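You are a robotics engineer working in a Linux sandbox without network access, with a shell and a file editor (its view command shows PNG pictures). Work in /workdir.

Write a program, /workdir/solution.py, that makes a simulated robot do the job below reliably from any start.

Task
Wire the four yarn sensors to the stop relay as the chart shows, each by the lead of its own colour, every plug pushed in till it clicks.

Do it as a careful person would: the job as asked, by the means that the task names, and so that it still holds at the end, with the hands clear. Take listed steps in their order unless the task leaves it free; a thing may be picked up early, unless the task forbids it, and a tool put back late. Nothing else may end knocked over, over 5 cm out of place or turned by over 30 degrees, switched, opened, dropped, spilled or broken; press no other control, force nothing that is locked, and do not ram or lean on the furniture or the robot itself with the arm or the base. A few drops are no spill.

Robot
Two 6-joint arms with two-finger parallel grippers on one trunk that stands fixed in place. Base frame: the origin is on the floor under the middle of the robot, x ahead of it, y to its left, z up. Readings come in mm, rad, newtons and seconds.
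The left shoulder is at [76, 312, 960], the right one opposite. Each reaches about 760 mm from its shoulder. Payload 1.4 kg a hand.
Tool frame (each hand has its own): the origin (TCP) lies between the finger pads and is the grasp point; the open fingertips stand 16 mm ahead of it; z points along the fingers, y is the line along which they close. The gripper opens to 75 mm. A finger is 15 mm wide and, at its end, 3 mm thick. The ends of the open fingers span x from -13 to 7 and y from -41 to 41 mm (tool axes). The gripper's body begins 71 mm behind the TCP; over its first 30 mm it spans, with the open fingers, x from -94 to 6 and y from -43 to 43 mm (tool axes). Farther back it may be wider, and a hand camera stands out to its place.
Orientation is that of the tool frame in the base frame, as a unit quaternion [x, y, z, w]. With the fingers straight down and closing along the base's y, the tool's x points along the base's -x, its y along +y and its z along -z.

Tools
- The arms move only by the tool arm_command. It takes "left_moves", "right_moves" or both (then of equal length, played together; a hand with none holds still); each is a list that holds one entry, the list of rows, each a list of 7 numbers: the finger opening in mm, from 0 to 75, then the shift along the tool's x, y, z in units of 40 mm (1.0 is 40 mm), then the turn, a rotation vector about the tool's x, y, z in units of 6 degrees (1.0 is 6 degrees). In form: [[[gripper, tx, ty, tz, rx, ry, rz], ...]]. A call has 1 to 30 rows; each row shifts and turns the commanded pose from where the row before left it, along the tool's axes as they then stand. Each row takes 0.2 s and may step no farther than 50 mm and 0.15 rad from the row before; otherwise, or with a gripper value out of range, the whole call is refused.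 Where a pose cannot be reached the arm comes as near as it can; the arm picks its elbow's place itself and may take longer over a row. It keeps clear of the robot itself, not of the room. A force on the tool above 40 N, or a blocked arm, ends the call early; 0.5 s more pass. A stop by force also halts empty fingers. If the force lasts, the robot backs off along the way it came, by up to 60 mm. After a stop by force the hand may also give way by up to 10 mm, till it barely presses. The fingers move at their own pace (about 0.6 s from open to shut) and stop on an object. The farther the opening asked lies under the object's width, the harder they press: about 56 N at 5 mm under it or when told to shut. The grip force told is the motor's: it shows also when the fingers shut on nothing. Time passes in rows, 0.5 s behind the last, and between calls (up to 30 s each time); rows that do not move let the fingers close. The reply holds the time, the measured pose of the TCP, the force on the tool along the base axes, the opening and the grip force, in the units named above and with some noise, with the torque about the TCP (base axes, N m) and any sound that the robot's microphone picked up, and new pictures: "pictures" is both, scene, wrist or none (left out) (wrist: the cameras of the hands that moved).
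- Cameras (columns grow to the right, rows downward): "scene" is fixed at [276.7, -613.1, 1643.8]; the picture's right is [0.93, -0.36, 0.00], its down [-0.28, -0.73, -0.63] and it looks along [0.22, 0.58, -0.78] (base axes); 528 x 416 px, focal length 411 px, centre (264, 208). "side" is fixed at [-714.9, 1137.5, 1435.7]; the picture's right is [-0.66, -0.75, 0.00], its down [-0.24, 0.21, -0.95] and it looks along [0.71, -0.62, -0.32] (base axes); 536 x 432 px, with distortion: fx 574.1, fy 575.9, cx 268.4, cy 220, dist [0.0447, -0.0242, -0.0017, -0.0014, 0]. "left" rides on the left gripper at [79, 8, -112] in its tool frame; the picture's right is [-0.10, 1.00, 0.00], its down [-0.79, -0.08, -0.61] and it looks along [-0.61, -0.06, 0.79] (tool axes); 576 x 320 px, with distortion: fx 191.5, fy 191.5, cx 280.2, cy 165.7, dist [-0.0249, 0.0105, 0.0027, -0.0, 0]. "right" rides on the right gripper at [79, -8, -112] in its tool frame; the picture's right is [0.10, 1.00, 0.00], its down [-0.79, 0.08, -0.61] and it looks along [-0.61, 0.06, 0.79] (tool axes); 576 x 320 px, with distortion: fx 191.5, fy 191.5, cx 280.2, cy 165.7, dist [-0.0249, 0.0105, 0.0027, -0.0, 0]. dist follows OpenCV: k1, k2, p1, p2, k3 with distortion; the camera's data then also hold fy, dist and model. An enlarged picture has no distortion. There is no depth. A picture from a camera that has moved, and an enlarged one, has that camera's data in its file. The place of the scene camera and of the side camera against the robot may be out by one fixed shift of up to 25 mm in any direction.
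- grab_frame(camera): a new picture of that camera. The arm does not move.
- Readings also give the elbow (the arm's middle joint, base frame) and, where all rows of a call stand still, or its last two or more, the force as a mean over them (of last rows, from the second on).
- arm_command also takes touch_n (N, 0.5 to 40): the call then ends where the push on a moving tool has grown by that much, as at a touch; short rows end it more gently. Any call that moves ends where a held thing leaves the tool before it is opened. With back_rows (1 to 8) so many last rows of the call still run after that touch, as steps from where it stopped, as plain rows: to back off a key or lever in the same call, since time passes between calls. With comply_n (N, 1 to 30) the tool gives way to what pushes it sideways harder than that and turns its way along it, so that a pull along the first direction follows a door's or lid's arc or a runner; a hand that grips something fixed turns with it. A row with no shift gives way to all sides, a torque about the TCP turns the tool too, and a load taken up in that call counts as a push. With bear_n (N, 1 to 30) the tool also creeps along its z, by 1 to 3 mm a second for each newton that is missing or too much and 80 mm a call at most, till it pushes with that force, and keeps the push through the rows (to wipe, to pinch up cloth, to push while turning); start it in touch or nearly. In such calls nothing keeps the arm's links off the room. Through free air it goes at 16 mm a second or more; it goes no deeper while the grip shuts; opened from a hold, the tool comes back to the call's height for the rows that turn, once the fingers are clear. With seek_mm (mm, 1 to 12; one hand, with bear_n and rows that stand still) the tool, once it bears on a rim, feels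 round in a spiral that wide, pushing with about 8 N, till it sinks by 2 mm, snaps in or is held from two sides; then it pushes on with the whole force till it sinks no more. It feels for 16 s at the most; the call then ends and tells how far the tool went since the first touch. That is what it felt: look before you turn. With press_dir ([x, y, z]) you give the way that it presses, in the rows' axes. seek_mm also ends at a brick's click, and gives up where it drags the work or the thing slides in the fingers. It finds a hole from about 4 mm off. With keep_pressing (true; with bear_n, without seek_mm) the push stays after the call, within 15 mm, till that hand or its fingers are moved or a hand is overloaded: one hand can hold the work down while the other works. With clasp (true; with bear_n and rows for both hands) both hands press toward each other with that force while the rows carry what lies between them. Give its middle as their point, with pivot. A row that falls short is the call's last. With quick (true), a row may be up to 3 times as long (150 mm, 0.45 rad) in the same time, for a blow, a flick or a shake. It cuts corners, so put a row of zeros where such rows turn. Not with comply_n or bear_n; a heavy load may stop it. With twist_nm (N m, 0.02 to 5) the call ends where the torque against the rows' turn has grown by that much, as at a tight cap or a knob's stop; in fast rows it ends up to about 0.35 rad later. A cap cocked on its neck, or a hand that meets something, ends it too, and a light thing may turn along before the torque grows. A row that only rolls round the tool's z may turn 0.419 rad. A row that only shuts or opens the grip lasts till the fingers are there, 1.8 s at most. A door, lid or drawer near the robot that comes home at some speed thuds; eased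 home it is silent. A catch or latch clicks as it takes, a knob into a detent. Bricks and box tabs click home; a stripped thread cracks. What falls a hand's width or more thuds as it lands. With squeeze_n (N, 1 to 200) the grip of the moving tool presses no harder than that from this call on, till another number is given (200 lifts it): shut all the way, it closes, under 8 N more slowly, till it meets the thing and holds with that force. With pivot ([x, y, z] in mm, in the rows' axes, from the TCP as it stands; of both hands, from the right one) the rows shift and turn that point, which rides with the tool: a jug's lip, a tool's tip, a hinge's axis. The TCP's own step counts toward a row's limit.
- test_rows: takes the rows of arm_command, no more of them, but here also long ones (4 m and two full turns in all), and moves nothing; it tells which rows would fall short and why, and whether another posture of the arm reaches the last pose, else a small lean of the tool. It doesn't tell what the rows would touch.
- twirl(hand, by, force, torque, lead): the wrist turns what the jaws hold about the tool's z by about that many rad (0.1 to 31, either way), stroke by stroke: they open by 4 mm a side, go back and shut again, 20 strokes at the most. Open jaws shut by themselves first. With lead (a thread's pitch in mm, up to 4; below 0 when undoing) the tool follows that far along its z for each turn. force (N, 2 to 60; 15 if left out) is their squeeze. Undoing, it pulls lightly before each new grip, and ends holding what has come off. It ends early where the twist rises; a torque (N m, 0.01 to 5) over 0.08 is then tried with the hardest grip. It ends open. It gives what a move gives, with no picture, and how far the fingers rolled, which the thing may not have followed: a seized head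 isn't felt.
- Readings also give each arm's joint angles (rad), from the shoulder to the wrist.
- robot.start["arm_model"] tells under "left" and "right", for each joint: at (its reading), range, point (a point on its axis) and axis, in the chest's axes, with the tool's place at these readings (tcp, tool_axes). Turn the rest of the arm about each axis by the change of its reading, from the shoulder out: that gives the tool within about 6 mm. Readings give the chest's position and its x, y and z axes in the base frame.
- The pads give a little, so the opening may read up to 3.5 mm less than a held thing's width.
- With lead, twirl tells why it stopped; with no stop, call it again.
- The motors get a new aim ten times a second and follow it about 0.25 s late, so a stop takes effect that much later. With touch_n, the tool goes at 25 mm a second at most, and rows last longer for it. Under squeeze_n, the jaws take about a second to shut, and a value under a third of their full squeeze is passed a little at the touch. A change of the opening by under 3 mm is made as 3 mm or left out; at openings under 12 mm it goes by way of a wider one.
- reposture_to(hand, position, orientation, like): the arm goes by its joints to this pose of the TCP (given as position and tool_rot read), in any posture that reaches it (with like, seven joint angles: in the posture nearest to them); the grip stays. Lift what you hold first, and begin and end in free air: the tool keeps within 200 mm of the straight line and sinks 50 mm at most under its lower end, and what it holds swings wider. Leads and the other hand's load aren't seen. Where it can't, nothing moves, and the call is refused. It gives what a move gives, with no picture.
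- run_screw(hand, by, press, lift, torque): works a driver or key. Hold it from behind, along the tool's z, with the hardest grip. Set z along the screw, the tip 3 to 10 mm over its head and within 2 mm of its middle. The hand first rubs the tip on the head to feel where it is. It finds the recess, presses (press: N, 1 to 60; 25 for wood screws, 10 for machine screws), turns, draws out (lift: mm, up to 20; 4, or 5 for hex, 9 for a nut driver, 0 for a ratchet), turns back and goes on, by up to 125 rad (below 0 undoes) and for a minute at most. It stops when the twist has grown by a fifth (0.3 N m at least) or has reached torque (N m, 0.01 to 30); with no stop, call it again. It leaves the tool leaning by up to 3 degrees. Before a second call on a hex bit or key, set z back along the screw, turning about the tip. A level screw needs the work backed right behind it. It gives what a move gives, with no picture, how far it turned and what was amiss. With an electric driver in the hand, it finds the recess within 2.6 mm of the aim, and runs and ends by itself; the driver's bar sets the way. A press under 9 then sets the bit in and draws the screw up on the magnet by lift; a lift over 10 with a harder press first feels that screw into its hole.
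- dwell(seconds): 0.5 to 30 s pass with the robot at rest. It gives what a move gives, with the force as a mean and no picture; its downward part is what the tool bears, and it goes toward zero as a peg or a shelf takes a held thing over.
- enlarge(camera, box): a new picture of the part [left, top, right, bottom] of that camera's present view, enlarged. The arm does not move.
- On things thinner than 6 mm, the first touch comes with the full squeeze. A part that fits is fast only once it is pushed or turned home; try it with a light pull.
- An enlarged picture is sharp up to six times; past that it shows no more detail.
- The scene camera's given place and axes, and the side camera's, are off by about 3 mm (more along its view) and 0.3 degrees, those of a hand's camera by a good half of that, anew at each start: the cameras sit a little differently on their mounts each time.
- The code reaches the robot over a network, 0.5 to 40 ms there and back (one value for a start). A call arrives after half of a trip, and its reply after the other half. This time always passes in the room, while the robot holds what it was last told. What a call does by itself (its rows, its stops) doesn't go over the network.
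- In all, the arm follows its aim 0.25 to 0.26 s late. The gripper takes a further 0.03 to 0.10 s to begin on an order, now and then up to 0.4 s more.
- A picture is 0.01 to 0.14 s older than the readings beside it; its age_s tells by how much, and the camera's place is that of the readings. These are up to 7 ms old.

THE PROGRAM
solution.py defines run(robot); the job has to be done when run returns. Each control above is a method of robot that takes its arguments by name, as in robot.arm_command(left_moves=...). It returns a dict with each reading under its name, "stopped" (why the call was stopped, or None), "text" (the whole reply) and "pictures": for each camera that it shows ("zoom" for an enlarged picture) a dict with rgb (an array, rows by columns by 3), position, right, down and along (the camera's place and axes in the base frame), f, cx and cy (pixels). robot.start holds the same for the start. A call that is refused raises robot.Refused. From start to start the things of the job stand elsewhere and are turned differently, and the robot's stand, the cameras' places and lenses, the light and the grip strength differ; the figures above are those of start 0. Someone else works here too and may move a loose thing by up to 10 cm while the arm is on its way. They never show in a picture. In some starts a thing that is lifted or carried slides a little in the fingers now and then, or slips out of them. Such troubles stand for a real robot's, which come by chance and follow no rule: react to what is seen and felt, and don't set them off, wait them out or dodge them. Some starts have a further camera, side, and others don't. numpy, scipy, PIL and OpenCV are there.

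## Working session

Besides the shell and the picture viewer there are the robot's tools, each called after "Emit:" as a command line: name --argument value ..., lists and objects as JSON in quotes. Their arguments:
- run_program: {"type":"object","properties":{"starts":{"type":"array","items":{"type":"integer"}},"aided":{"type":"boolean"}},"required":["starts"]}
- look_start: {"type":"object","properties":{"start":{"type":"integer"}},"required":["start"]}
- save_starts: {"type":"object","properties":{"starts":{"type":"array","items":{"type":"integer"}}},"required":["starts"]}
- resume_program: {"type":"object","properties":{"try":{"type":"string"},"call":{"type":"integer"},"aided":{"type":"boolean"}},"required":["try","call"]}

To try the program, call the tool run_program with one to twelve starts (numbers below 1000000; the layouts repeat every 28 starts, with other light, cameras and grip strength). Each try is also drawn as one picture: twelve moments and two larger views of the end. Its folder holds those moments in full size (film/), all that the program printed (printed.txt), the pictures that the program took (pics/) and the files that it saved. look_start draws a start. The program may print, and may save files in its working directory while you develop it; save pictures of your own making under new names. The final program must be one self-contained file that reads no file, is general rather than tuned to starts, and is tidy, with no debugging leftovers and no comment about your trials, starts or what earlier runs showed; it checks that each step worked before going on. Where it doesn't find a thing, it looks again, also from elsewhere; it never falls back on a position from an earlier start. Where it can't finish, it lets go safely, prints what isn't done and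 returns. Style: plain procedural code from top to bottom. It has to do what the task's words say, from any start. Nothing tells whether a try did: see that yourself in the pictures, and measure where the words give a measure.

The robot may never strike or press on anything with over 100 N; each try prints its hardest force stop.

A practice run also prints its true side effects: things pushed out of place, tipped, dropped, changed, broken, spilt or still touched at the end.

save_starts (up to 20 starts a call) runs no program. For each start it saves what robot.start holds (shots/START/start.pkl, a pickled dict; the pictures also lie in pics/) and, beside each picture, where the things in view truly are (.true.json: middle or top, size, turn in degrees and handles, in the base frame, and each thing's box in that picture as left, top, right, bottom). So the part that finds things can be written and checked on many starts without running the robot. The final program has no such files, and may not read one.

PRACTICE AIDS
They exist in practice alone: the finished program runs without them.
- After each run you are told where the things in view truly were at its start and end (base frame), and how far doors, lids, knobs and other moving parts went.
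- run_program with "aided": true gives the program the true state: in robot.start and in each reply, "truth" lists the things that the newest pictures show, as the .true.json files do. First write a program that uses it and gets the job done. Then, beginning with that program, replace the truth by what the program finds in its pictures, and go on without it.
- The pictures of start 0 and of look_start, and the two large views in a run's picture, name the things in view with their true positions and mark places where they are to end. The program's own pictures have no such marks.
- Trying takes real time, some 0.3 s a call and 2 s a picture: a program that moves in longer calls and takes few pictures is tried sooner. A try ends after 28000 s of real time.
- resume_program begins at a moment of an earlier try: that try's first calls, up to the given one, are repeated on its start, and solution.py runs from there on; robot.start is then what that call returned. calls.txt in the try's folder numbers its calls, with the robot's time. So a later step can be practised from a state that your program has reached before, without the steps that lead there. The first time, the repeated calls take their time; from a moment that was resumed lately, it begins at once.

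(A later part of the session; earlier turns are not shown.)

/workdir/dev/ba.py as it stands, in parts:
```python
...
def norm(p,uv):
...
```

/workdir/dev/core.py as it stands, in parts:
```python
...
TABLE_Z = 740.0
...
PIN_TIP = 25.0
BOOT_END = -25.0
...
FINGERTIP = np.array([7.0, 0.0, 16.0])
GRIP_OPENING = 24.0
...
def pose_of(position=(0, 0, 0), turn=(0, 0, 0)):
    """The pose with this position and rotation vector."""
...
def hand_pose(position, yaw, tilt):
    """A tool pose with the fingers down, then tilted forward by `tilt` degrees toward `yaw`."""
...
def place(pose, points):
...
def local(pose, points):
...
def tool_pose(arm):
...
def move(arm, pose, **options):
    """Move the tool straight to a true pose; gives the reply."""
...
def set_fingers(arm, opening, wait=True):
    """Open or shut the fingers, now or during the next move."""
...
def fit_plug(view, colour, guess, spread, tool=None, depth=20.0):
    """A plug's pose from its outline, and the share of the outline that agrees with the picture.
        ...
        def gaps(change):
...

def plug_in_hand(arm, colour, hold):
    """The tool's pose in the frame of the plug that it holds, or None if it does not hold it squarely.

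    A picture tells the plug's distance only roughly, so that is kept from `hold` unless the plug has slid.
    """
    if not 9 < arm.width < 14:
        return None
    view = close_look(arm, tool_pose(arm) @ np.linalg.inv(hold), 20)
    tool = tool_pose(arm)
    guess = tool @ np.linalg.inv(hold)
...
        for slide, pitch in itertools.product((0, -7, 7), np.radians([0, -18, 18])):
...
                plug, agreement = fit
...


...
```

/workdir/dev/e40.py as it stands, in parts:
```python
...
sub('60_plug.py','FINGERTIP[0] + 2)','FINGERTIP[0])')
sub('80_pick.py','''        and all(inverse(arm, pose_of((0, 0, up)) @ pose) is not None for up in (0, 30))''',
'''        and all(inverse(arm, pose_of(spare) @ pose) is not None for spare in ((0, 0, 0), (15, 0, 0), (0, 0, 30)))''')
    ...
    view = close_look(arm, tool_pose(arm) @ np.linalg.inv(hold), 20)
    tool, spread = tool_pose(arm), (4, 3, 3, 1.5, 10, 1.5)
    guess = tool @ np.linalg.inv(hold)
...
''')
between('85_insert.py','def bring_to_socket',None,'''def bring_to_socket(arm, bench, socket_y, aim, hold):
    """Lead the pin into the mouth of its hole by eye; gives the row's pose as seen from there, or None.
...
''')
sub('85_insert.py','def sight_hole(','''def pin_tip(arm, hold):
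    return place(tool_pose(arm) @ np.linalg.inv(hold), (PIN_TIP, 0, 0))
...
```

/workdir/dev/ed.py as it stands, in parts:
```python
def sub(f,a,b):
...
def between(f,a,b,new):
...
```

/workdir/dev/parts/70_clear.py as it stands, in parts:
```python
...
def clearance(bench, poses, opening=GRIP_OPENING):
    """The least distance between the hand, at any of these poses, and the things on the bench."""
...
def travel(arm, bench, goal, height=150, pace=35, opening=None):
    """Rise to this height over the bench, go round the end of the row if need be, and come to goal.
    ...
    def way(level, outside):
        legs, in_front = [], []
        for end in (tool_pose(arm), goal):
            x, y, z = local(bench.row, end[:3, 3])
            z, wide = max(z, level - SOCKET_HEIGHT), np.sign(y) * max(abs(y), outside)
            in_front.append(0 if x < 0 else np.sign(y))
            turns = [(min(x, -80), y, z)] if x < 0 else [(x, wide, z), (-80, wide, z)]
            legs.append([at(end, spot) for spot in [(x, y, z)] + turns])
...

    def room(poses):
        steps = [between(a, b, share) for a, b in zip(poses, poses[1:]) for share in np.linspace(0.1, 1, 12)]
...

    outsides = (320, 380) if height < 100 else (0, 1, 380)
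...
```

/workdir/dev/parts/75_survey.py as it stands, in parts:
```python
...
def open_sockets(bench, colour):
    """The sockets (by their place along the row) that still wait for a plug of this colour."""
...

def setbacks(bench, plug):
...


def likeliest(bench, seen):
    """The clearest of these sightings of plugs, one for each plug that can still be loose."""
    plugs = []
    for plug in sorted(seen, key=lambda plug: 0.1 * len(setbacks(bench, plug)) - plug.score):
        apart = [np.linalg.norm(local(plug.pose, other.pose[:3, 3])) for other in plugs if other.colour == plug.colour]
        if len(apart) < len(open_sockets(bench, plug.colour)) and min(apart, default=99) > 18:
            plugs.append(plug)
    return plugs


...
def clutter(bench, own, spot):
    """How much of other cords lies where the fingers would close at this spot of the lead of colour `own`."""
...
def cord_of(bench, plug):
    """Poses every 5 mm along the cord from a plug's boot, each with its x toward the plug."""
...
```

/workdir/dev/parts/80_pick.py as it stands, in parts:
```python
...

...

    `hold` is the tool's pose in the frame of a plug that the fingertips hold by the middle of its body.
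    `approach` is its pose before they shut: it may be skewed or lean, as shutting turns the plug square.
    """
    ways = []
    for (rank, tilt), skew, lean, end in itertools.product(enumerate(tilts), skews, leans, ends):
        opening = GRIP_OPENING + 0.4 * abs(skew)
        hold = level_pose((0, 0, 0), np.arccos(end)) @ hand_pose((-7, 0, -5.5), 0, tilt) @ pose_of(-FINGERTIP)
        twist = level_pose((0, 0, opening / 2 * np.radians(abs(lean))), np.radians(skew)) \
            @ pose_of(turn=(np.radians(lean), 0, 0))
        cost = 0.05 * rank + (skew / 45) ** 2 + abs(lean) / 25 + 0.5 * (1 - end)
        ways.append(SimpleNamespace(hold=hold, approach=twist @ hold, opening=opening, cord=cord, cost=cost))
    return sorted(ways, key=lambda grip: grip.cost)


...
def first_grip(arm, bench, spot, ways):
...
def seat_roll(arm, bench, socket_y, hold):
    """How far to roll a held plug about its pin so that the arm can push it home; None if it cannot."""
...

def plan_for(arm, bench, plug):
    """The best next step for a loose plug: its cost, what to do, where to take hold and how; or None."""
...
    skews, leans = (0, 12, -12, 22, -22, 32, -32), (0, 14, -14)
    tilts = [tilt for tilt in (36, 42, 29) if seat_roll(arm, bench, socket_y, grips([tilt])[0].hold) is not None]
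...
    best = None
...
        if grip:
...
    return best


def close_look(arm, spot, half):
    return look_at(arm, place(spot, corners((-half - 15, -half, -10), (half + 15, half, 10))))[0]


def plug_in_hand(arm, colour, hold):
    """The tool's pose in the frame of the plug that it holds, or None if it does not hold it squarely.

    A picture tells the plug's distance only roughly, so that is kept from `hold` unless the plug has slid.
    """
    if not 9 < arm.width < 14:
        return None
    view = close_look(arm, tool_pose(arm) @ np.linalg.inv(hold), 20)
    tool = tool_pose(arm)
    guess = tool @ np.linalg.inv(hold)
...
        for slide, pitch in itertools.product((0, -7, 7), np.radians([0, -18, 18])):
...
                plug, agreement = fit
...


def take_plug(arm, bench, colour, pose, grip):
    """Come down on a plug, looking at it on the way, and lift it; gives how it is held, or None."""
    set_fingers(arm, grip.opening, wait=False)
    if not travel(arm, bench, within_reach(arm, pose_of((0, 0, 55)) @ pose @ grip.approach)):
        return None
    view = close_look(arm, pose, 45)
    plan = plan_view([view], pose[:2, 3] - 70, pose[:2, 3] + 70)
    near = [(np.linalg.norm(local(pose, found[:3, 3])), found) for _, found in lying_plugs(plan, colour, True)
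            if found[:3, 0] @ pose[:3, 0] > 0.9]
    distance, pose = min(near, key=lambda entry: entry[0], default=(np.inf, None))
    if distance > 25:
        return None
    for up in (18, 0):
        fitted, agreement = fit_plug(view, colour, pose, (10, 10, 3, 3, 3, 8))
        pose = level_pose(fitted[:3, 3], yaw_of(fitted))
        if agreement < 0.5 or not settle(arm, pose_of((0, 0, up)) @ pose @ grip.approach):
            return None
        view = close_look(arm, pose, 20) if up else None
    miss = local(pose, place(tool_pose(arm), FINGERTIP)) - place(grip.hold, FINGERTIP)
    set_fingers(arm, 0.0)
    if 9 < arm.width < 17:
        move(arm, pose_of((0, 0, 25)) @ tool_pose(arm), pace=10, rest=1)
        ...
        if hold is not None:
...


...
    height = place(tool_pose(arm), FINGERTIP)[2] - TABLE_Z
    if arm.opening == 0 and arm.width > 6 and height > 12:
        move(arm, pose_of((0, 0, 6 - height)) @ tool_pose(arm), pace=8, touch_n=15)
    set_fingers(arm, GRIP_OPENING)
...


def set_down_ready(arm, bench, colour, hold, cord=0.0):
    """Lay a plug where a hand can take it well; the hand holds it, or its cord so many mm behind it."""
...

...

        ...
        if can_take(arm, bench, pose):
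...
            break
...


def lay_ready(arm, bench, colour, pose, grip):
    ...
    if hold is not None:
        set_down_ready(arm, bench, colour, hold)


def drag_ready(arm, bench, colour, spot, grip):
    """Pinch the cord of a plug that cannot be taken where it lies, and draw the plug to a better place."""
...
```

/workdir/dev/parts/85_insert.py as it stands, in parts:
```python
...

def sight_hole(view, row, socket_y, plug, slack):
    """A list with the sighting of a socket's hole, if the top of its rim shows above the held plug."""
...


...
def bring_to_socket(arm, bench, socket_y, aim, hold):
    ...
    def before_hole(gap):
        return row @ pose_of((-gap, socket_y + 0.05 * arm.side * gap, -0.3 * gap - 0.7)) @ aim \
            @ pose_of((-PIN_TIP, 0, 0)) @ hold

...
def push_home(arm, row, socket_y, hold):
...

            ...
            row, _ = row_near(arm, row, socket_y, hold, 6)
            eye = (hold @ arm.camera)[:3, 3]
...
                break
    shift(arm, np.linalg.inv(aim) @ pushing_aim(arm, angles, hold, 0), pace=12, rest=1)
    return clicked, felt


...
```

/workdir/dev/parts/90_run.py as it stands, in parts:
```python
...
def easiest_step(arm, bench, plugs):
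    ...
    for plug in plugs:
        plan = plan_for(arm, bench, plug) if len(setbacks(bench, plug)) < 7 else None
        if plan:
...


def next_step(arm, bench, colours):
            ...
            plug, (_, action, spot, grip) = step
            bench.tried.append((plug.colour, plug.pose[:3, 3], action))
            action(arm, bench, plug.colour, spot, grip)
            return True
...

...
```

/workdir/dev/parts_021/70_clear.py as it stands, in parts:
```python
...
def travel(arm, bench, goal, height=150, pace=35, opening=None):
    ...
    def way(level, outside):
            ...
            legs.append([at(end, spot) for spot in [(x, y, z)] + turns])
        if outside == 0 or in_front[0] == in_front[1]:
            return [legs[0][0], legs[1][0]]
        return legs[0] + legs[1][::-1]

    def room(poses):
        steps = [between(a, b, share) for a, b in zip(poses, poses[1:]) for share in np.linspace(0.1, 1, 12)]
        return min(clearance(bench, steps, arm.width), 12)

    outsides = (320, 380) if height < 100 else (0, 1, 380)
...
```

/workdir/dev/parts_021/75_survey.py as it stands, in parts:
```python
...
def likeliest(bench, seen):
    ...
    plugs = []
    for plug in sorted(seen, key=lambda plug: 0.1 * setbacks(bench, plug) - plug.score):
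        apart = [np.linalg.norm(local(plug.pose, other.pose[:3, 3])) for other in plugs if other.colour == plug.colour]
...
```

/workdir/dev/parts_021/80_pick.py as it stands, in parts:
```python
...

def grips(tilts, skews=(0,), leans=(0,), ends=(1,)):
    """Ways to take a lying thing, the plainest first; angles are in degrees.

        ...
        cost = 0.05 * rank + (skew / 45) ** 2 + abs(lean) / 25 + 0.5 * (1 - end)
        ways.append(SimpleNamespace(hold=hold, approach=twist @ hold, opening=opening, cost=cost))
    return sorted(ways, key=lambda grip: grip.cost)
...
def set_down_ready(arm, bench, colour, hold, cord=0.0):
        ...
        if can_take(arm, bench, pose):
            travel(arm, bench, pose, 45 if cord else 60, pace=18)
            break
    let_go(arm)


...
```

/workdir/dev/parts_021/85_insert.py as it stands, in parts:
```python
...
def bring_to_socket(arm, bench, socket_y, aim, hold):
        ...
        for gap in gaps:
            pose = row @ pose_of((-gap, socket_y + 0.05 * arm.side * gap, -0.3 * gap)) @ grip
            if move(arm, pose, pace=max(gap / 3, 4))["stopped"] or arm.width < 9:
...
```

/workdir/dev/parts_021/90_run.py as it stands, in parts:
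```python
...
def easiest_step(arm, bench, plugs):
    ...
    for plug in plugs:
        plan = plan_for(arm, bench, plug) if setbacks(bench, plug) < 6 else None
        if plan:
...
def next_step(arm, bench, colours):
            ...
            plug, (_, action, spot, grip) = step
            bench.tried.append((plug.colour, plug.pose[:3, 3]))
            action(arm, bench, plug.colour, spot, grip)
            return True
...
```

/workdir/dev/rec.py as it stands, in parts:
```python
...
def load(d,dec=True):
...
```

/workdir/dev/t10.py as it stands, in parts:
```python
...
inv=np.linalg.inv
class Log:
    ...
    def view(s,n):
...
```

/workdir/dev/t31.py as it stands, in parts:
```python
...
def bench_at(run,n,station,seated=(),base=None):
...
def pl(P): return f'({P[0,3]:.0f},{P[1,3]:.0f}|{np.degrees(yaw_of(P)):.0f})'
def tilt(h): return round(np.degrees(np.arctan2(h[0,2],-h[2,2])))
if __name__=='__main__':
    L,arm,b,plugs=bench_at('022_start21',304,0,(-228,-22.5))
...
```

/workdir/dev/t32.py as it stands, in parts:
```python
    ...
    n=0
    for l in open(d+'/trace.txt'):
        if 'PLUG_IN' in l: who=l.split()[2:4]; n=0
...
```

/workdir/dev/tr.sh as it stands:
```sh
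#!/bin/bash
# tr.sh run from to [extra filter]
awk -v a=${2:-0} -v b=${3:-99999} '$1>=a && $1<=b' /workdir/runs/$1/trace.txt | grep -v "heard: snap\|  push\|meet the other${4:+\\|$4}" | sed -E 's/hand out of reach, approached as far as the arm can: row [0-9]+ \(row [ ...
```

```bash
cd /workdir/dev && cat > e41.py <<'EOF'
from ed import sub,between
between('80_pick.py','''    tool, spread = tool_pose(arm), (4, 3, 3, 1.5, 10, 1.5)''','def take_plug','''    tool = tool_pose(arm)
    guess = tool @ np.linalg.inv(hold)
    plug, agreement = fit_plug(view, colour, guess, (3, 3, 3, 1.5, 3, 1.5), tool, 0.3)
    if agreement < 0.7 or np.linalg.norm(plug[:3, 3] - guess[:3, 3]) > 3.5:
        for slide, pitch in itertools.product((0, -7, 7), np.radians([0, -18, 18])):
            slid = guess @ pose_of((slide, 0, 0), (0, pitch, 0))
            fit = fit_plug(view, colour, slid, (4, 3, 3, 1.5, 10, 1.5), tool)
            if fit[1] > max(agreement + 0.08, 0.78):
                plug, agreement = fit
    return np.linalg.inv(plug) @ tool if agreement > 0.35 else None


''')
between('80_pick.py','def plan_for','def close_look','''def plan_for(arm, bench, plug):
    """The best next step for a loose plug: its cost, what to do, where to take hold and how; or None."""
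    socket_y, tried = open_sockets(bench, plug.colour)[0], setbacks(bench, plug)
    skews, leans = (0, 12, -12, 22, -22, 32, -32), (0, 14, -14)
    tilts = [tilt for tilt in (36, 42, 29) if seat_roll(arm, bench, socket_y, grips([tilt])[0].hold) is not None]
    options = [(0, plug_in, plug.pose, grips(tilts, skews, leans)),
               (1.2, lay_ready, plug.pose, grips((20, 10, 0, 36), skews, leans, (1, -1)))]
    for count, spot in list(enumerate(cord_of(bench, plug), 1))[2 + 3 * tried.count(drag_ready)::2]:
        ways = grips((25, 35, 44, 10, 0), (0, 30, -30, 50, -50), ends=(1, -1), cord=5 * count - BOOT_END)
        options.append((1.8 + count / 40, drag_ready, spot, ways))
    best = None
    for cost, action, spot, ways in options:
        cost += 10 * clutter(bench, plug.colour, spot) + tried.count(action)
        grip = first_grip(arm, bench, spot, [way for way in ways if best is None or cost + way.cost < best[0]])
        if grip:
            best = (cost + grip.cost, action, spot, grip)
    return best


''')
sub('80_pick.py','def grips(tilts, skews=(0,), leans=(0,), ends=(1,)):\n    """Ways to take a lying thing, the plainest first; angles are in degrees.',
 'def grips(tilts, skews=(0,), leans=(0,), ends=(1,), cord=0.0):\n    """Ways to take a lying plug, or its cord so many mm behind it, the plainest first; angles are in degrees.')
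sub('80_pick.py','opening=opening, cost=cost))','opening=opening, cord=cord, cost=cost))')
sub('80_pick.py','''            travel(arm, bench, pose, 45 if cord else 60, pace=18)
            break
    let_go(arm)
''','''            travel(arm, bench, pose, 40 if cord else 60, pace=18)
            break
    let_go(arm, bench)
''')
between('80_pick.py','def let_go','def set_down_ready','''def let_go(arm, bench):
    """Bring whatever is between the fingers down to the bench, open them and draw them out lengthwise."""
    height = place(tool_pose(arm), FINGERTIP)[2] - TABLE_Z
    if arm.opening == 0 and arm.width > 6 and height > 12:
        move(arm, pose_of((0, 0, 6 - height)) @ tool_pose(arm), pace=8, touch_n=15)
    set_fingers(arm, GRIP_OPENING)
    drawn_out = tool_pose(arm) @ pose_of((0, 0, -45))
    if clearance(bench, [drawn_out]) > 0:
        move(arm, drawn_out, pace=12)


''')
sub('85_insert.py','''        set_down_ready(arm, bench, colour, hold)
    let_go(arm)
''','''        set_down_ready(arm, bench, colour, hold)
    else:
        let_go(arm, bench)
''')
sub('85_insert.py','-0.3 * gap))','-0.3 * gap - 0.7))')
sub('85_insert.py','''            eye = (hold @ arm.camera)[:3, 3]
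            felt = pose_of(eye / eye[0] * local(row, pin_tip(arm, hold))[0]) @ hold
            if np.linalg.norm(local(row, pin_tip(arm, felt)) - (0, socket_y, 1)) > 4:
                break
''','''            eye = (hold @ arm.camera)[:3, 3]
            miss = local(row, place(tool_pose(arm) @ np.linalg.inv(hold), (PIN_TIP, 0, 0))) - (0, socket_y, 0)
            felt = pose_of(eye / eye[0] * np.clip(miss[0] - 0.7, -6, 6)) @ hold
            if np.linalg.norm(miss[1:]) > 2.6:
                break
''')
between('85_insert.py','def pin_tip','def sight_hole','')
between('75_survey.py','def setbacks','def likeliest','''def setbacks(bench, plug):
    """What has been tried with this plug where it lies now."""
    return [action for colour, spot, action in bench.tried
            if colour == plug.colour and np.linalg.norm(local(plug.pose, spot)) < 20]


''')
sub('75_survey.py','0.1 * setbacks(bench, plug)','0.1 * len(setbacks(bench, plug))')
sub('90_run.py','if setbacks(bench, plug) < 6','if len(setbacks(bench, plug)) < 7')
sub('90_run.py','plug.pose[:3, 3]))\n            action','plug.pose[:3, 3], action))\n            action')
sub('70_clear.py','''        if outside == 0 or in_front[0] == in_front[1]:
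            return [legs[0][0], legs[1][0]]
        return legs[0] + legs[1][::-1]
''','''        count = 1 if outside == 0 else 2 if in_front[0] == in_front[1] else 3
        return legs[0][:count] + legs[1][:count][::-1]
''')
sub('70_clear.py','''        return min(clearance(bench, steps, arm.width), 12)
''','''        wanted = np.clip(clearance(bench, [poses[0], poses[-1]], arm.width) - 2, 1, 12)
        return min(clearance(bench, steps, arm.width) - wanted, 0)
''')
EOF
python3 e41.py && bash build.sh && python3 t27.py | cut -c1-100 && python3 - <<'EOF'
from t31 import *
import time
for n,st,se in ((304,0,(-228,-22.5)),(387,1,(-228,-22.5,-154)),(467,1,(-228,-22.5,-154)),(489,1,(-228,-22.5,-154))):
    L,arm,b,plugs=bench_at('022_start21',n,st,se)
    for p in plugs:
        t=time.time(); r=plan_for(arm,b,p); print(n,p.colour,pl(p.pose),r and (round(r[0],2),r[1].__name__,tilt(r[3].hold),r[3].cord,r[3].cost),round(time.time()-t,1))
EOF
```

```text
0 56 bD40/0.1 bD40/0.1 g/0.0 g/0.0 rD60/0.1 rD90/0.1 y/0.0 y/0.0
1 -35 b/0.0 b/0.0 g/0.1 gD40/0.1 r/0.0 r/0.0 y/0.0 y/0.2
2 -58 b/0.1 b/0.0 g/0.0 g/0.0 r/0.1 r/0.3 y/0.0 y/0.0
3 -24 b/0.0 b/0.0 g/0.0 g/0.1 r/0.0 r/0.0 y/0.0 y/0.0
4 -73 b/0.0 b/0.0 g/0.1 g/0.0 r/0.0 r/0.0 yD60/0.1 yD70/0.5
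5 1 b/0.0 b/0.0 g/0.6 g/0.1 r/0.0 r/0.0 y/0.0 y/0.0
6 44 b/0.0 b/0.0 g/0.0 g/0.0 rD40/0.1 rD40/0.1 y/0.0 y/0.2
7 84 b/0.0 b/0.0 g/0.6 g/0.0 r/0.1 r/0.0 y/0.0 y/0.1
8 3 b/0.0 b/0.0 g/0.0 g/0.0 rD40/0.1 rD40/0.5 y/0.3 yL/1.1
9 -22 b/0.1 b/0.1 g/0.5 g/0.1 r/0.0 r/0.0 y/0.3 yD170/0.1
10 -116 b/0.0 b/0.0 g/0.7 g/0.0 r/0.0 r/0.0 y/0.6 y/0.1
11 28 b/0.0 b/0.0 g/0.1 g/0.0 rD50/0.1 rD40/0.1 y/0.0 y/0.0
12 -4 b/0.1 b/0.1 gD140/0.0 gD140/0.0 rD50/0.1 rD70/0.1 y/0.0 y/0.0
13 56 b/0.0 b/0.0 g/1.1 g/0.2 r/0.0 r/0.0 y/0.0 y/0.3
14 1 bD40/0.1 bD60/0.1 g/0.6 g/0.0 r/0.1 r/0.1 yD40/0.1 yD40/0.1
15 -6 b/0.1 b/0.1 gD40/0.1 gD40/0.1 r/0.0 r/0.0 y/0.0 y/0.0
16 11 b/0.0 b/0.0 gD40/0.1 gD40/0.1 rD40/0.1 rD40/0.1 y/0.0 y/0.6
17 -14 b/0.0 b/0.0 g/0.6 g/0.0 r/0.6 r/0.1 y/0.0 y/0.0
18 -4 b/0.0 b/0.0 gD40/0.1 gD40/0.1 rD40/0.1 rD40/0.1 y/0.0 y/0.1
19 -50 b/0.0 b/0.0 g/0.1 g/0.1 rD40/0.1 r/0.6 y/0.1 yD40/0.5
20 52 b/0.0 b/0.0 g/0.0 g/0.1 rD110/0.1 rD90/0.1 yD110/0.1 y/0.3
21 54 b/0.0 b/0.1 gXXX gD50/0.5 r/0.0 r/0.0 y/0.0 y/0.0
22 48 bD40/0.1 bD40/0.1 g/0.0 g/0.0 rD40/0.1 rD40/0.1 y/0.0 y/0.0
23 -12 bD40/0.1 bD60/0.1 g/0.0 g/0.0 r/0.0 r/0.1 y/0.1 y/0.2
24 -52 b/0.0 b/0.1 g/0.0 g/0.0 r/0.0 r/0.0 y/0.0 y/0.0
25 3 b/0.1 b/0.1 g/0.0 g/0.0 rD110/0.1 rD60/0.1 y/0.0 y/0.0
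26 14 b/0.1 bD40/0.1 g/0.0 g/0.0 r/0.0 r/0.0 y/0.0 y/0.0
27 -43 bD50/0.1 bD60/0.1 gD70/0.2 g/0.5 r/0.1 r/0.6 y/0.0 y/0.0
124.98367214202881
304 green (748,-255|-38) (np.float32(2.42), 'drag_ready', 44, 40.0, 0.5444444444444444) 2.3
304 green (774,-218|-38) (np.float32(2.57), 'drag_ready', 44, 70.0, 0.5444444444444444) 2.6
387 green (388,-144|-128) (np.float32(2.95), 'drag_ready', 25, 70.0, 0.4444444444444444) 1.1
467 green (390,-158|105) (np.float32(0.32), 'plug_in', 36, 0.0, 0.0) 0.1
489 green (428,-180|-30) (np.float32(0.35), 'plug_in', 42, 0.0, 0.05) 0.1
```

Emit:
run_program --starts '[21,36,55,44,38,48]'

```text
start 21: the program ran to its end; ended at 494 s after 422 calls; force stops 0; side effects: none; picture: runs/023_start21/film.png
truly, at the start (base frame, mm): red lead middle [439.0, 389.0, 742.0]; red plug middle [572.0, 417.0, 746.0], turned -87.0 degrees; red plug middle [574.0, 370.0, 746.0], turned -84.0 degrees; yellow lead middle [515.0, 360.0, 743.0]; yellow plug middle [634.0, 408.0, 746.0], turned -85.0 degrees; yellow plug middle [659.0, 367.0, 746.0], turned -80.0 degrees; green lead middle [660.0, -160.0, 742.0]; green plug middle [784.0, -220.0, 746.0], turned -126.0 degrees; green plug middle [757.0, -257.0, 746.0], turned -126.0 degrees; blue lead middle [552.0, -474.0, 742.0]; blue plug middle [647.0, -375.0, 746.0], turned -53.0 degrees; blue plug middle [674.0, -412.0, 746.0], turned -53.0 degrees
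truly, at the end (base frame, mm): red lead middle [367.0, 177.0, 757.0]; red plug middle [474.0, 73.0, 779.0], turned -91.0 degrees; red plug middle [474.0, 278.0, 780.0], turned -89.0 degrees; yellow lead middle [371.0, 97.0, 756.0]; yellow plug middle [474.0, -17.0, 779.0], turned -91.0 degrees; yellow plug middle [475.0, 204.0, 780.0], turned -90.0 degrees; green lead middle [457.0, -33.0, 785.0]; green plug middle [474.0, 116.0, 780.0], turned 144.0 degrees; green plug middle [474.0, -105.0, 780.0], turned -86.0 degrees; blue lead middle [397.0, -77.0, 760.0]; blue plug middle [474.0, -177.0, 780.0], turned -94.0 degrees; blue plug middle [474.0, 27.0, 780.0], turned -90.0 degrees
Wired, all plugs clicked: red to 2, yellow to 4, green to 1, blue to 3
 y+16 y+16 r+13 r+13 b+13 b+13 gD g+16 gD g-3+13 855s

start 36: the program ran to its end; ended at 539 s after 461 calls; force stops 0; side effects: none; picture: runs/023_start36/film.png
truly, at the start (base frame, mm): red lead middle [611.0, 287.0, 742.0]; red plug middle [740.0, 331.0, 746.0], turned -80.0 degrees; red plug middle [748.0, 286.0, 746.0], turned -80.0 degrees; yellow lead middle [478.0, 272.0, 744.0]; yellow plug middle [593.0, 290.0, 746.0], turned -61.0 degrees; yellow plug middle [615.0, 249.0, 746.0], turned -62.0 degrees; green lead middle [413.0, -304.0, 742.0]; green plug middle [549.0, -324.0, 746.0], turned -108.0 degrees; green plug middle [535.0, -368.0, 746.0], turned -108.0 degrees; blue lead middle [563.0, -383.0, 742.0]; blue plug middle [673.0, -297.0, 746.0], turned -79.0 degrees; blue plug middle [682.0, -342.0, 746.0], turned -79.0 degrees
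truly, at the end (base frame, mm): red lead middle [395.0, 155.0, 761.0]; red plug middle [474.0, 228.0, 780.0], turned -89.0 degrees; red plug middle [474.0, 23.0, 779.0], turned 90.0 degrees; yellow lead middle [383.0, 53.0, 767.0]; yellow plug middle [475.0, 154.0, 780.0], turned -89.0 degrees; yellow plug middle [474.0, -67.0, 779.0], turned -91.0 degrees; green lead middle [369.0, -45.0, 762.0]; green plug middle [475.0, -154.0, 780.0], turned -90.0 degrees; green plug middle [474.0, 67.0, 780.0], turned -88.0 degrees; blue lead middle [368.0, -125.0, 756.0]; blue plug middle [475.0, -228.0, 780.0], turned -90.0 degrees; blue plug middle [475.0, -23.0, 780.0], turned -90.0 degrees
Wired, all plugs clicked: red to 2, yellow to 4, green to 1, blue to 3
 y!-23 y+13 y+13 rD r+13 rD r+13 b+16 b+13 g+16 g+13 834s

start 55: the program ran to its end; ended at 644 s after 612 calls; force stops 0; side effects: none; picture: runs/023_start55/film.png
truly, at the start (base frame, mm): red lead middle [593.0, 294.0, 744.0]; red plug middle [709.0, 361.0, 746.0], turned -67.0 degrees; red plug middle [726.0, 319.0, 746.0], turned -67.0 degrees; yellow lead middle [469.0, 366.0, 742.0]; yellow plug middle [596.0, 313.0, 746.0], turned -123.0 degrees; yellow plug middle [571.0, 274.0, 746.0], turned -123.0 degrees; green lead middle [528.0, -320.0, 742.0]; green plug middle [641.0, -243.0, 746.0], turned -98.0 degrees; green plug middle [635.0, -289.0, 746.0], turned -98.0 degrees; blue lead middle [633.0, -417.0, 742.0]; blue plug middle [770.0, -415.0, 746.0], turned -99.0 degrees; blue plug middle [762.0, -461.0, 746.0], turned -99.0 degrees
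truly, at the end (base frame, mm): red lead middle [399.0, 70.0, 766.0]; red plug middle [475.0, 178.0, 780.0], turned -89.0 degrees; red plug middle [474.0, -27.0, 779.0], turned -90.0 degrees; yellow lead middle [434.0, -1.0, 769.0]; yellow plug middle [474.0, -117.0, 780.0], turned -91.0 degrees; yellow plug middle [474.0, 103.0, 780.0], turned -87.0 degrees; green lead middle [387.0, -99.0, 765.0]; green plug middle [474.0, 17.0, 779.0], turned -89.0 degrees; green plug middle [475.0, -204.0, 780.0], turned -91.0 degrees; blue lead middle [366.0, -177.0, 758.0]; blue plug middle [474.0, -278.0, 780.0], turned -91.0 degrees; blue plug middle [474.0, -73.0, 780.0], turned -89.0 degrees
Wired, all plugs clicked: red to 2, yellow to 4, green to 1, blue to 3
 y-3-3+16 y+13 r+13 g-3+16 g+13 bD b+13 b+13 rD rm-3+19 1194s

start 44: the program ran to its end; ended at 493 s after 400 calls; force stops 0; side effects: none; picture: runs/023_start44/film.png
truly, at the start (base frame, mm): red lead middle [615.0, 370.0, 742.0]; red plug middle [750.0, 393.0, 746.0], turned -90.0 degrees; red plug middle [750.0, 347.0, 746.0], turned -90.0 degrees; yellow lead middle [531.0, 288.0, 742.0]; yellow plug middle [662.0, 315.0, 746.0], turned -81.0 degrees; yellow plug middle [669.0, 270.0, 746.0], turned -81.0 degrees; green lead middle [617.0, -311.0, 742.0]; green plug middle [748.0, -272.0, 746.0], turned -83.0 degrees; green plug middle [753.0, -318.0, 746.0], turned -83.0 degrees; blue lead middle [395.0, -477.0, 742.0]; blue plug middle [528.0, -444.0, 746.0], turned -86.0 degrees; blue plug middle [531.0, -490.0, 746.0], turned -86.0 degrees
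truly, at the end (base frame, mm): red lead middle [367.0, 129.0, 755.0]; red plug middle [475.0, 23.0, 780.0], turned -90.0 degrees; red plug middle [474.0, 228.0, 780.0], turned -89.0 degrees; yellow lead middle [422.0, 41.0, 760.0]; yellow plug middle [474.0, 154.0, 781.0], turned -90.0 degrees; yellow plug middle [475.0, -67.0, 780.0], turned -90.0 degrees; green lead middle [369.0, -47.0, 758.0]; green plug middle [474.0, -154.0, 780.0], turned -90.0 degrees; green plug middle [474.0, 67.0, 779.0], turned -90.0 degrees; blue lead middle [369.0, -125.0, 755.0]; blue plug middle [475.0, -228.0, 780.0], turned -90.0 degrees; blue plug middle [475.0, -23.0, 780.0], turned -89.0 degrees
Wired, all plugs clicked: red to 2, yellow to 4, green to 1, blue to 3
 y+13 y+13 rD r+13 r+16 b+13 b+16 gD g+13 g+13 765s

start 38: the program ran to its end; ended at 431 s after 382 calls; force stops 0; side effects: none; picture: runs/023_start38/film.png
truly, at the start (base frame, mm): red lead middle [464.0, 365.0, 742.0]; red plug middle [599.0, 384.0, 746.0], turned -92.0 degrees; red plug middle [598.0, 338.0, 746.0], turned -92.0 degrees; yellow lead middle [595.0, 270.0, 742.0]; yellow plug middle [722.0, 219.0, 746.0], turned -122.0 degrees; yellow plug middle [698.0, 180.0, 746.0], turned -122.0 degrees; green lead middle [417.0, -358.0, 742.0]; green plug middle [548.0, -397.0, 746.0], turned -116.0 degrees; green plug middle [528.0, -438.0, 746.0], turned -116.0 degrees; blue lead middle [393.0, -493.0, 742.0]; blue plug middle [523.0, -535.0, 746.0], turned -118.0 degrees; blue plug middle [502.0, -576.0, 746.0], turned -118.0 degrees
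truly, at the end (base frame, mm): red lead middle [366.0, 27.0, 758.0]; red plug middle [474.0, -77.0, 781.0], turned -91.0 degrees; red plug middle [473.0, 128.0, 780.0], turned -89.0 degrees; yellow lead middle [370.0, -54.0, 755.0]; yellow plug middle [474.0, -167.0, 780.0], turned -92.0 degrees; yellow plug middle [475.0, 54.0, 780.0], turned -90.0 degrees; green lead middle [390.0, -130.0, 770.0]; green plug middle [473.0, -33.0, 780.0], turned -89.0 degrees; green plug middle [474.0, -254.0, 779.0], turned -91.0 degrees; blue lead middle [366.0, -225.0, 761.0]; blue plug middle [474.0, -328.0, 780.0], turned -90.0 degrees; blue plug middle [474.0, -123.0, 779.0], turned -90.0 degrees
Wired, all plugs clicked: red to 2, yellow to 4, green to 1, blue to 3
 y+13 y+13 r+13 r+16 g+13 g+13 b+13 b-3+13 676s

start 48: the program ran to its end; ended at 467 s after 392 calls; force stops 0; side effects: none; picture: runs/023_start48/film.png
truly, at the start (base frame, mm): red lead middle [617.0, 521.0, 742.0]; red plug middle [754.0, 500.0, 746.0], turned -107.0 degrees; red plug middle [736.0, 458.0, 746.0], turned -115.0 degrees; yellow lead middle [606.0, 454.0, 743.0]; yellow plug middle [727.0, 388.0, 746.0], turned -129.0 degrees; yellow plug middle [698.0, 352.0, 746.0], turned -130.0 degrees; green lead middle [561.0, -270.0, 742.0]; green plug middle [675.0, -194.0, 746.0], turned -66.0 degrees; green plug middle [694.0, -236.0, 746.0], turned -66.0 degrees; blue lead middle [385.0, -399.0, 742.0]; blue plug middle [511.0, -345.0, 746.0], turned -77.0 degrees; blue plug middle [521.0, -390.0, 746.0], turned -77.0 degrees
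truly, at the end (base frame, mm): red lead middle [369.0, 180.0, 755.0]; red plug middle [475.0, 73.0, 780.0], turned -91.0 degrees; red plug middle [474.0, 278.0, 780.0], turned -89.0 degrees; yellow lead middle [369.0, 97.0, 755.0]; yellow plug middle [474.0, -17.0, 779.0], turned -90.0 degrees; yellow plug middle [474.0, 204.0, 780.0], turned -89.0 degrees; green lead middle [373.0, 4.0, 757.0]; green plug middle [474.0, -104.0, 780.0], turned -90.0 degrees; green plug middle [475.0, 117.0, 780.0], turned -89.0 degrees; blue lead middle [367.0, -77.0, 758.0]; blue plug middle [474.0, -178.0, 779.0], turned -90.0 degrees; blue plug middle [475.0, 27.0, 780.0], turned -89.0 degrees
Wired, all plugs clicked: red to 2, yellow to 4, green to 1, blue to 3
 y+13 y+13 rD r+13 r+16 g+16 g+16 b+13 b+16 703s
```

```bash
cd /workdir; cat runs/02[23]*/trace.txt | grep -o "heard: [a-z, ]*" | sort | uniq -c; ls runs/023_start21/ runs/023_start21/film | grep -v "^fit\|^plan" | tr '\n' ' '; python3 dev/t32.py '023*'; echo; grep -h "touch.*False" runs/023*/trace.txt; grep "  ! " runs/023*/trace.txt | grep -v snap | cut -c6-230 | sed 's/trace.txt//; s/hand out of reach, approached as far as the arm can//' | head -20
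```

```text
     71 heard: snap
runs/023_start21/: cal.pkl calls.txt film film.png log.pkl pics printed.txt solution.py trace.txt  runs/023_start21/film: 00_0s.png 01_26s.png 02_56s.png 03_80s.png 04_104s.png 05_131s.png 06_154s.png 07_195s.png 08_252s.png 09_322s.png 10_403s.png 11_494s.png 43 hold xyz tilt | touch | seated
 [-6.8   0.27 -5.4  37.77  2.38  0.12  0.22 10.04 -0.05 -0.3 ] 
 [1.14 0.83 1.37 3.17 1.3  0.51 0.81 1.35 0.24 0.59]
true x -6.755813953488372 1.67780342635236 slope of err on est [-0.12  0.06] touch vs err [0.85 2.35] 0.6064493318782989
0 1.35; 0.3 1.36; 0.5 1.41; 0.7 1.5; 1 1.68; 
389   touch 2(0.5,10.9,2.0) False 3
76   touch 5(5.0,-0.4,1.8) False 23
350   touch 3(5.9,0.8,3.0) False 3
70   touch 5(5.7,-0.8,2.8) False 3
90   touch 5(6.5,0.0,3.2) False 3
262   touch 4h(-4.3,-0.7,-3.7) False 3
576   touch 2(3.7,-0.8,-2.7) False 3
023_start21/:343     ! ['right : row 11 (row 11: the arm is stretched; short by 5.0 mm and 0.0 rad)'] (705,-193,895|-11) [-3.5 -0.5 -0.9] 24.2
023_start36/:76     ! ['stopped in row 4 (left hand): the arm was blocked (hand on something outside); the commanded pose is now the measured one'] (457,163,793|-1) [-1.9  0.7 -0.2] 12.0
023_start55/:517     ! ["left : row 2 (row 2: the arm would meet the robot's body; short by 5.0 mm and 0.017 rad)"] (312,297,778|3) [1.1 0.6 1.2] 0.0
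023_start55/:519     ! ["left : row 1 (row 1: the arm would meet the robot's body; short by 11.0 mm and 0.0 rad)"] (307,301,777|3) [ 1.  -0.7  0.2] 24.1
023_start55/:520     ! ["left : row 1 (row 1: the arm would meet the robot's body; short by 20.0 mm and 0.0 rad)"] (301,302,782|3) [ 0.1 -0.5 -0.4] 24.1
```

View /workdir/runs/023_start21/film.png

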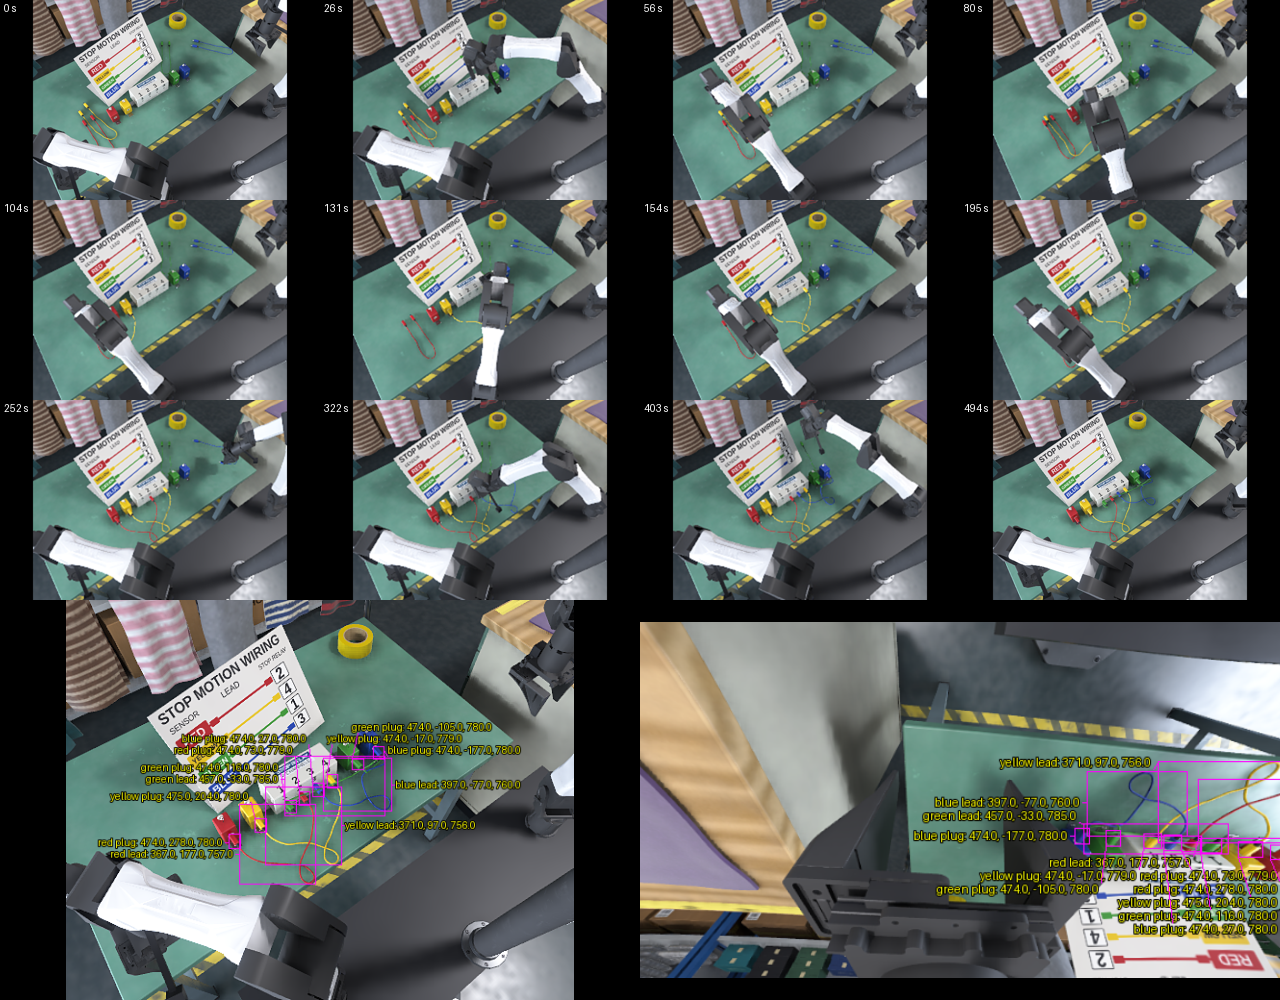

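```bash
cd /workdir/dev; tail -16 ../runs/023_start21/calls.txt | grep enlarge | tr '\n' ' '; python3 sh.py 023_start21 3 $(grep enlarge ../runs/023_start21/calls.txt | tail -4 | cut -d' ' -f1) 377 388; ./tr.sh 023_start21 340 422 "  plan\|   fit"; awk '$1>=40 && $1<=112' ../runs/023_start55/trace.txt | grep -v "  push\|  plan\|survey\|snap\|approach" | sed 's/array//g' | cut -c1-120
```

```text
408 466.8 s enlarge 412 472.9 s enlarge 418 484.0 s enlarge 421 490.6 s enlarge 342  survey right 0 ['g(775,-215|-15)1.39']
342 DRAG_READY r green (717,-200,742|-12) tilt 44 lean,skew [0. 0.] 60.0 67.5
343     ! ['right : the arm is stretched; short by 5.0 mm and 0.0 rad)'] (705,-193,895|-11) [-3.5 -0.5 -0.9] 24.2
355   set down (503,-289,794|0)
361  survey right 0 ['g(637,-318|-7)1.42']
361 PLUG_IN r green (637,-318|-7) tilt 36 lean,skew [0. 0.] 0.0 67.5
371   hand 12.1 (([-5. , -0.6, -4.8]), 38)
375   hand 12.1 (([-5.7, -0.4, -5.1]), 33)
386   approach 10 0.0 2(-10.6,13.6,2.5) 2(-6.1,12.0,3.8) ok
389   touch 2(0.5,10.9,2.0) False 3
395   hand 12.1 (([-5.2, -0.6, -4.7]), 37)
406   approach 0 0.0 3(-6.0,-0.1,-2.6) 3h(-4.1,0.9,0.1) ok
412   touch 3(6.1,-0.6,0.2) 3(13.4,-0.6,-1.3) True 13
418 empty set()
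421 empty set()
41 PLUG_IN l yellow (573,266,746|-30) tilt 36 lean,skew [0. 0.] 0.0 154.0
44    fit (567,269,750|-33) [-8.9 -0.4  3.7][-1.6  2.4 -3.1] 1.0
47    fit (568,272,749|-32) [-0.6  2.9 -0.9][-0.1  0.5  0.7] 1.0
51    fit (564,270,767|-33) [ 0.1 -1.8  0.5][-0.1  0.6 -0.2] 1.0
51   hand 12.0 (([-8. ,  1.8, -5.8]), 37)
56    fit (404,139,795|0) [0. 0. 0.][ 0.5  0.8 -0.2] 0.69
56    fit (403,139,796|1) [-0.8  0.3  0.7][0.3 2.7 0.8] 0.71
56    fit (405,139,795|1) [ 0.8  0.1 -0.6][ 0.5 18.4  0.5] 0.69
56    fit (405,140,797|0) [0.8 0.5 2.2][0.9 5.2 0.1] 0.4
56    fit (402,139,794|-0) [ 5.3 -0.1 -1. ][ 0.  -8.2 -0.4] 0.48
56    fit (400,139,795|-1) [ 2.9  0.3 -1.1][ 0.2 11.  -1. ] 0.43
56    fit (402,139,797|1) [3.9 0.4 2.8][  0.2 -13.8   1. ] 0.72
56    fit (409,140,794|-1) [-1.7  0.5 -1.6][ 0.1  0.7 -1. ] 0.88
56    fit (411,139,795|0) [ 0. -0.  0.][-0. -0. -0.] 0.0
56    fit (415,141,794|1) [ 4.1  1.8 -0. ][-0.1  6.1  0.6] 0.39
56   hand 12.0 (([-13.2,   1. ,  -4.4]), 37)
70   touch 5(5.7,-0.8,2.8) False 3
76    fit (405,138,797|1) [-0.2 -0.9 -0.4][ 0.1 -0.7  0.5] 0.69
76    fit (405,138,797|1) [-0.1 -0.9 -0.5][ 0.1 -0.8  0.5] 0.69
76    fit (405,138,797|1) [-0.  -0.9 -0.6][ 0.1 17.   0.4] 0.71
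76    fit (405,139,801|0) [-0.8  0.6  2.8][-0.3 -1.9 -0.1] 0.51
76    fit (403,138,798|1) [ 4.9 -0.8  0.3][-0.1  0.2  0.5] 0.73
76    fit (403,138,798|1) [ 4.8 -0.8 -1.3][ 0.1 18.1  0.6] 0.73
76    fit (403,138,798|1) [ 4.4 -0.8  1.8][ -0.2 -17.7   0.5] 0.73
76    fit (411,138,795|0) [-1.1 -0.8 -2.6][ 0.  -2.7  0.1] 0.88
76    fit (412,138,798|0) [0. 0. 0.][ 0. -0.  0.] 0.0
76    fit (418,138,795|0) [ 6.6 -0.5 -1.6][-0.  12.4  0.1] 0.64
76   hand 12.0 (([-14.3,   1.7,  -2.9]), 35)
90   touch 5(6.5,0.0,3.2) False 3
96    fit (405,138,798|1) [-0.  -0.4 -0. ][0.5 2.2 0.1] 0.71
96   hand 12.0 (([-8.3,  1.7, -5.7]), 37)
```

View /workdir/dev/v/a.png

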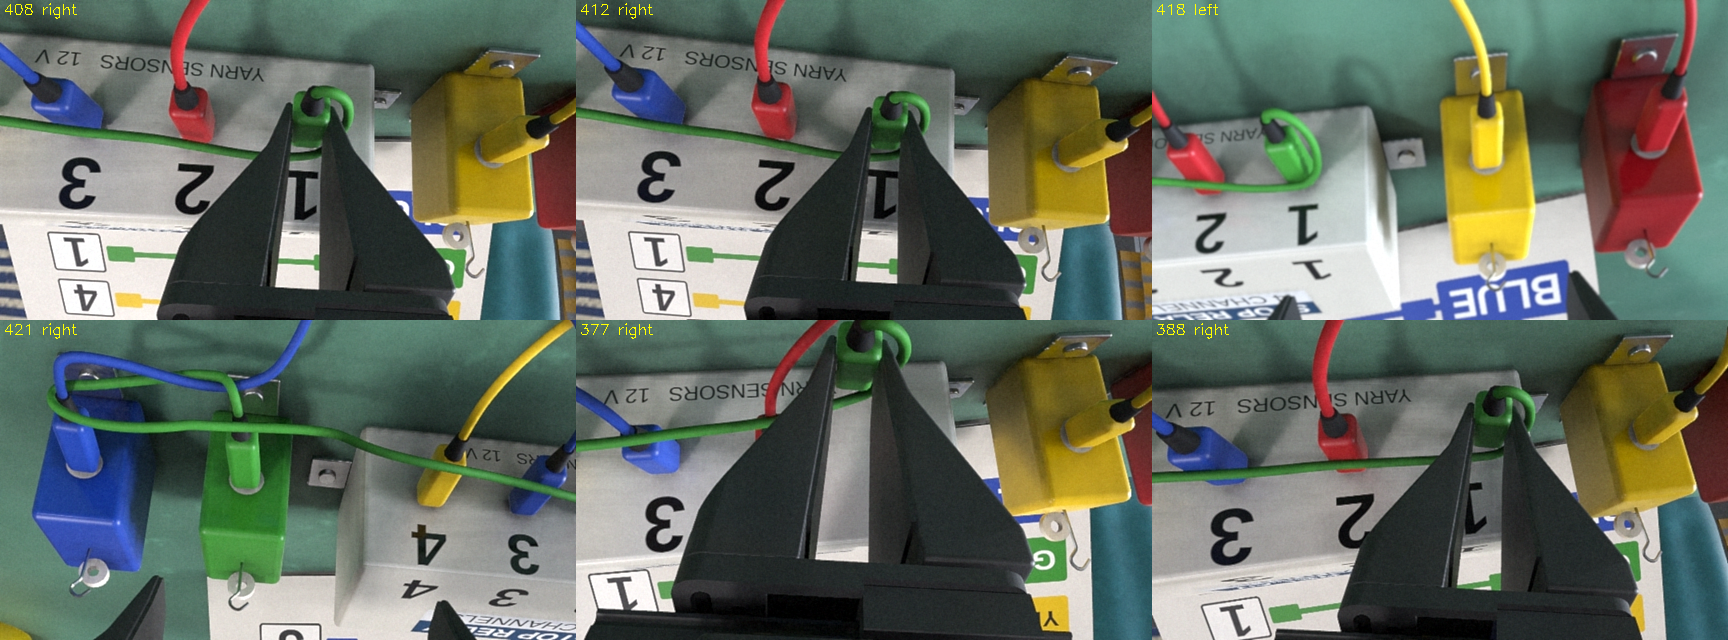

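```bash
cd /workdir/dev; cat > t33.py <<'EOF'
# collect in-hand pictures with the hold that seating showed
from t10 import *
import re,sys
G=[]
for d in sorted(glob.glob('/workdir/runs/02[23]*')):
    L=Log(d.split('/')[-1]); ns=[]
    for l in open(d+'/trace.txt'):
        if 'PLUG_IN' in l: col=l.split()[3]; ns=[]
        if '  hand' in l and 'False' not in l: ns.append(int(l.split()[0])); h=[float(x) for x in re.findall(r'-?\d+\.?\d*',l)[2:]]
        if '  touch' in l and 'True' in l:
            t=[[float(x) for x in g.split(',')] for g in re.findall(r'\((.*?)\)',l)][-1]
            H=hand_pose(h[:3],0,h[3])@pose_of(-FINGERTIP)
            for n in ns:
                v,arm=L.view(n); eye=(H@arm.camera)[:3,3]
                G.append((d[-6:],n,col,v,tool_pose(arm),pose_of(eye/eye[0]*(t[0]-10))@H))
pickle.dump(G,open('hand2.pkl','wb')); print(len(G))
EOF
python3 t33.py; nproc; cat > t34.py <<'EOF'
from t10 import *
import sys
from multiprocessing import Pool
G=pickle.load(open('hand2.pkl','rb'))[::2]+pickle.load(open('hand2.pkl','rb'))[1::6]
src=open('core.py').read()
def variant(*subs):
    s=src
    for a,b in subs: assert a in s,a; s=s.replace(a,b)
    d={}; exec(s,d); return d
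exec(open('vs.py').read())
PERT=[((0,0,0),0),((1,1.5,-2),0),((6,0,0),0),((-6,0,0),0),((0,0,3),14),((0,0,-2),-14)]
def one(g):
    run,n,col,v,tool,H=g; out=[]
    for D in VS:
        D['tool_pose']=lambda a:tool; D['close_look']=lambda *a:v
        for t,p in PERT:
            h=D['plug_in_hand'](SimpleNamespace(width=12),col,pose_of(t,(0,np.radians(p),0))@H)
            if h is None: out.append([99,99]); continue
            a,b=(local(v.pose,place(tool@inv(x),(25,0,0))) for x in (H,h)); na,nb=np.linalg.norm(a),np.linalg.norm(b)
            out.append([np.linalg.norm(b*na/nb-a),abs(nb-na)])
    return np.reshape(out,(len(VS),len(PERT),2))
if __name__=='__main__':
    with Pool(4) as p: R=np.array(p.map(one,G))
    for i in range(len(VS)):
        print(i,len(G),*['none%d perp%d depth%d |'%((e[:,0]==99).sum(),((e[:,0]>1.5)&(e[:,0]<99)).sum(),((e[:,1]>3)&(e[:,0]<=1.5)).sum()) for e in R[:,i].swapaxes(0,1)])
        print('   ',[(g[0][-2:],g[1],g[2][0]) for g,e in zip(G,R[:,i,0]) if e[0]>1.5 or e[1]>3])
EOF
cat > vs.py <<'EOF'
cnt=('np.mean(clear & (abs(gaps(change)) < max(0.3 * scale, 1.2)))','np.sum(clear & (abs(gaps(change)) < max(0.3 * scale, 1.2))) / max(len(points), 48)')
VS=[variant(),variant(cnt),variant(('agreement < 0.7 or np.linalg.norm(plug[:3, 3] - guess[:3, 3]) > 3.5','agreement < 0.48 + 0.15 * abs(local(guess, plug[:3, 3])[2])'))]
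EOF
time OMP_NUM_THREADS=1 timeout 570 python3 t34.py
```

```text
152
2
0 102 none0 perp5 depth0 | none0 perp4 depth2 | none1 perp5 depth77 | none1 perp7 depth94 | none2 perp10 depth14 | none4 perp21 depth7 |
    [('21', 375, 'g'), ('38', 293, 'b'), ('55', 248, 'g'), ('55', 403, 'b'), ('55', 582, 'r')]
1 102 none0 perp5 depth0 | none1 perp4 depth0 | none1 perp5 depth78 | none3 perp6 depth39 | none7 perp22 depth5 | none6 perp21 depth2 |
    [('21', 375, 'g'), ('38', 293, 'b'), ('55', 248, 'g'), ('55', 403, 'b'), ('55', 582, 'r')]
2 102 none0 perp4 depth0 | none0 perp3 depth2 | none1 perp5 depth61 | none1 perp7 depth91 | none2 perp64 depth10 | none4 perp34 depth7 |
    [('21', 375, 'g'), ('38', 293, 'b'), ('55', 248, 'g'), ('55', 582, 'r')]
real	3m52.669s
user	7m27.078s
sys	0m0.457s
```

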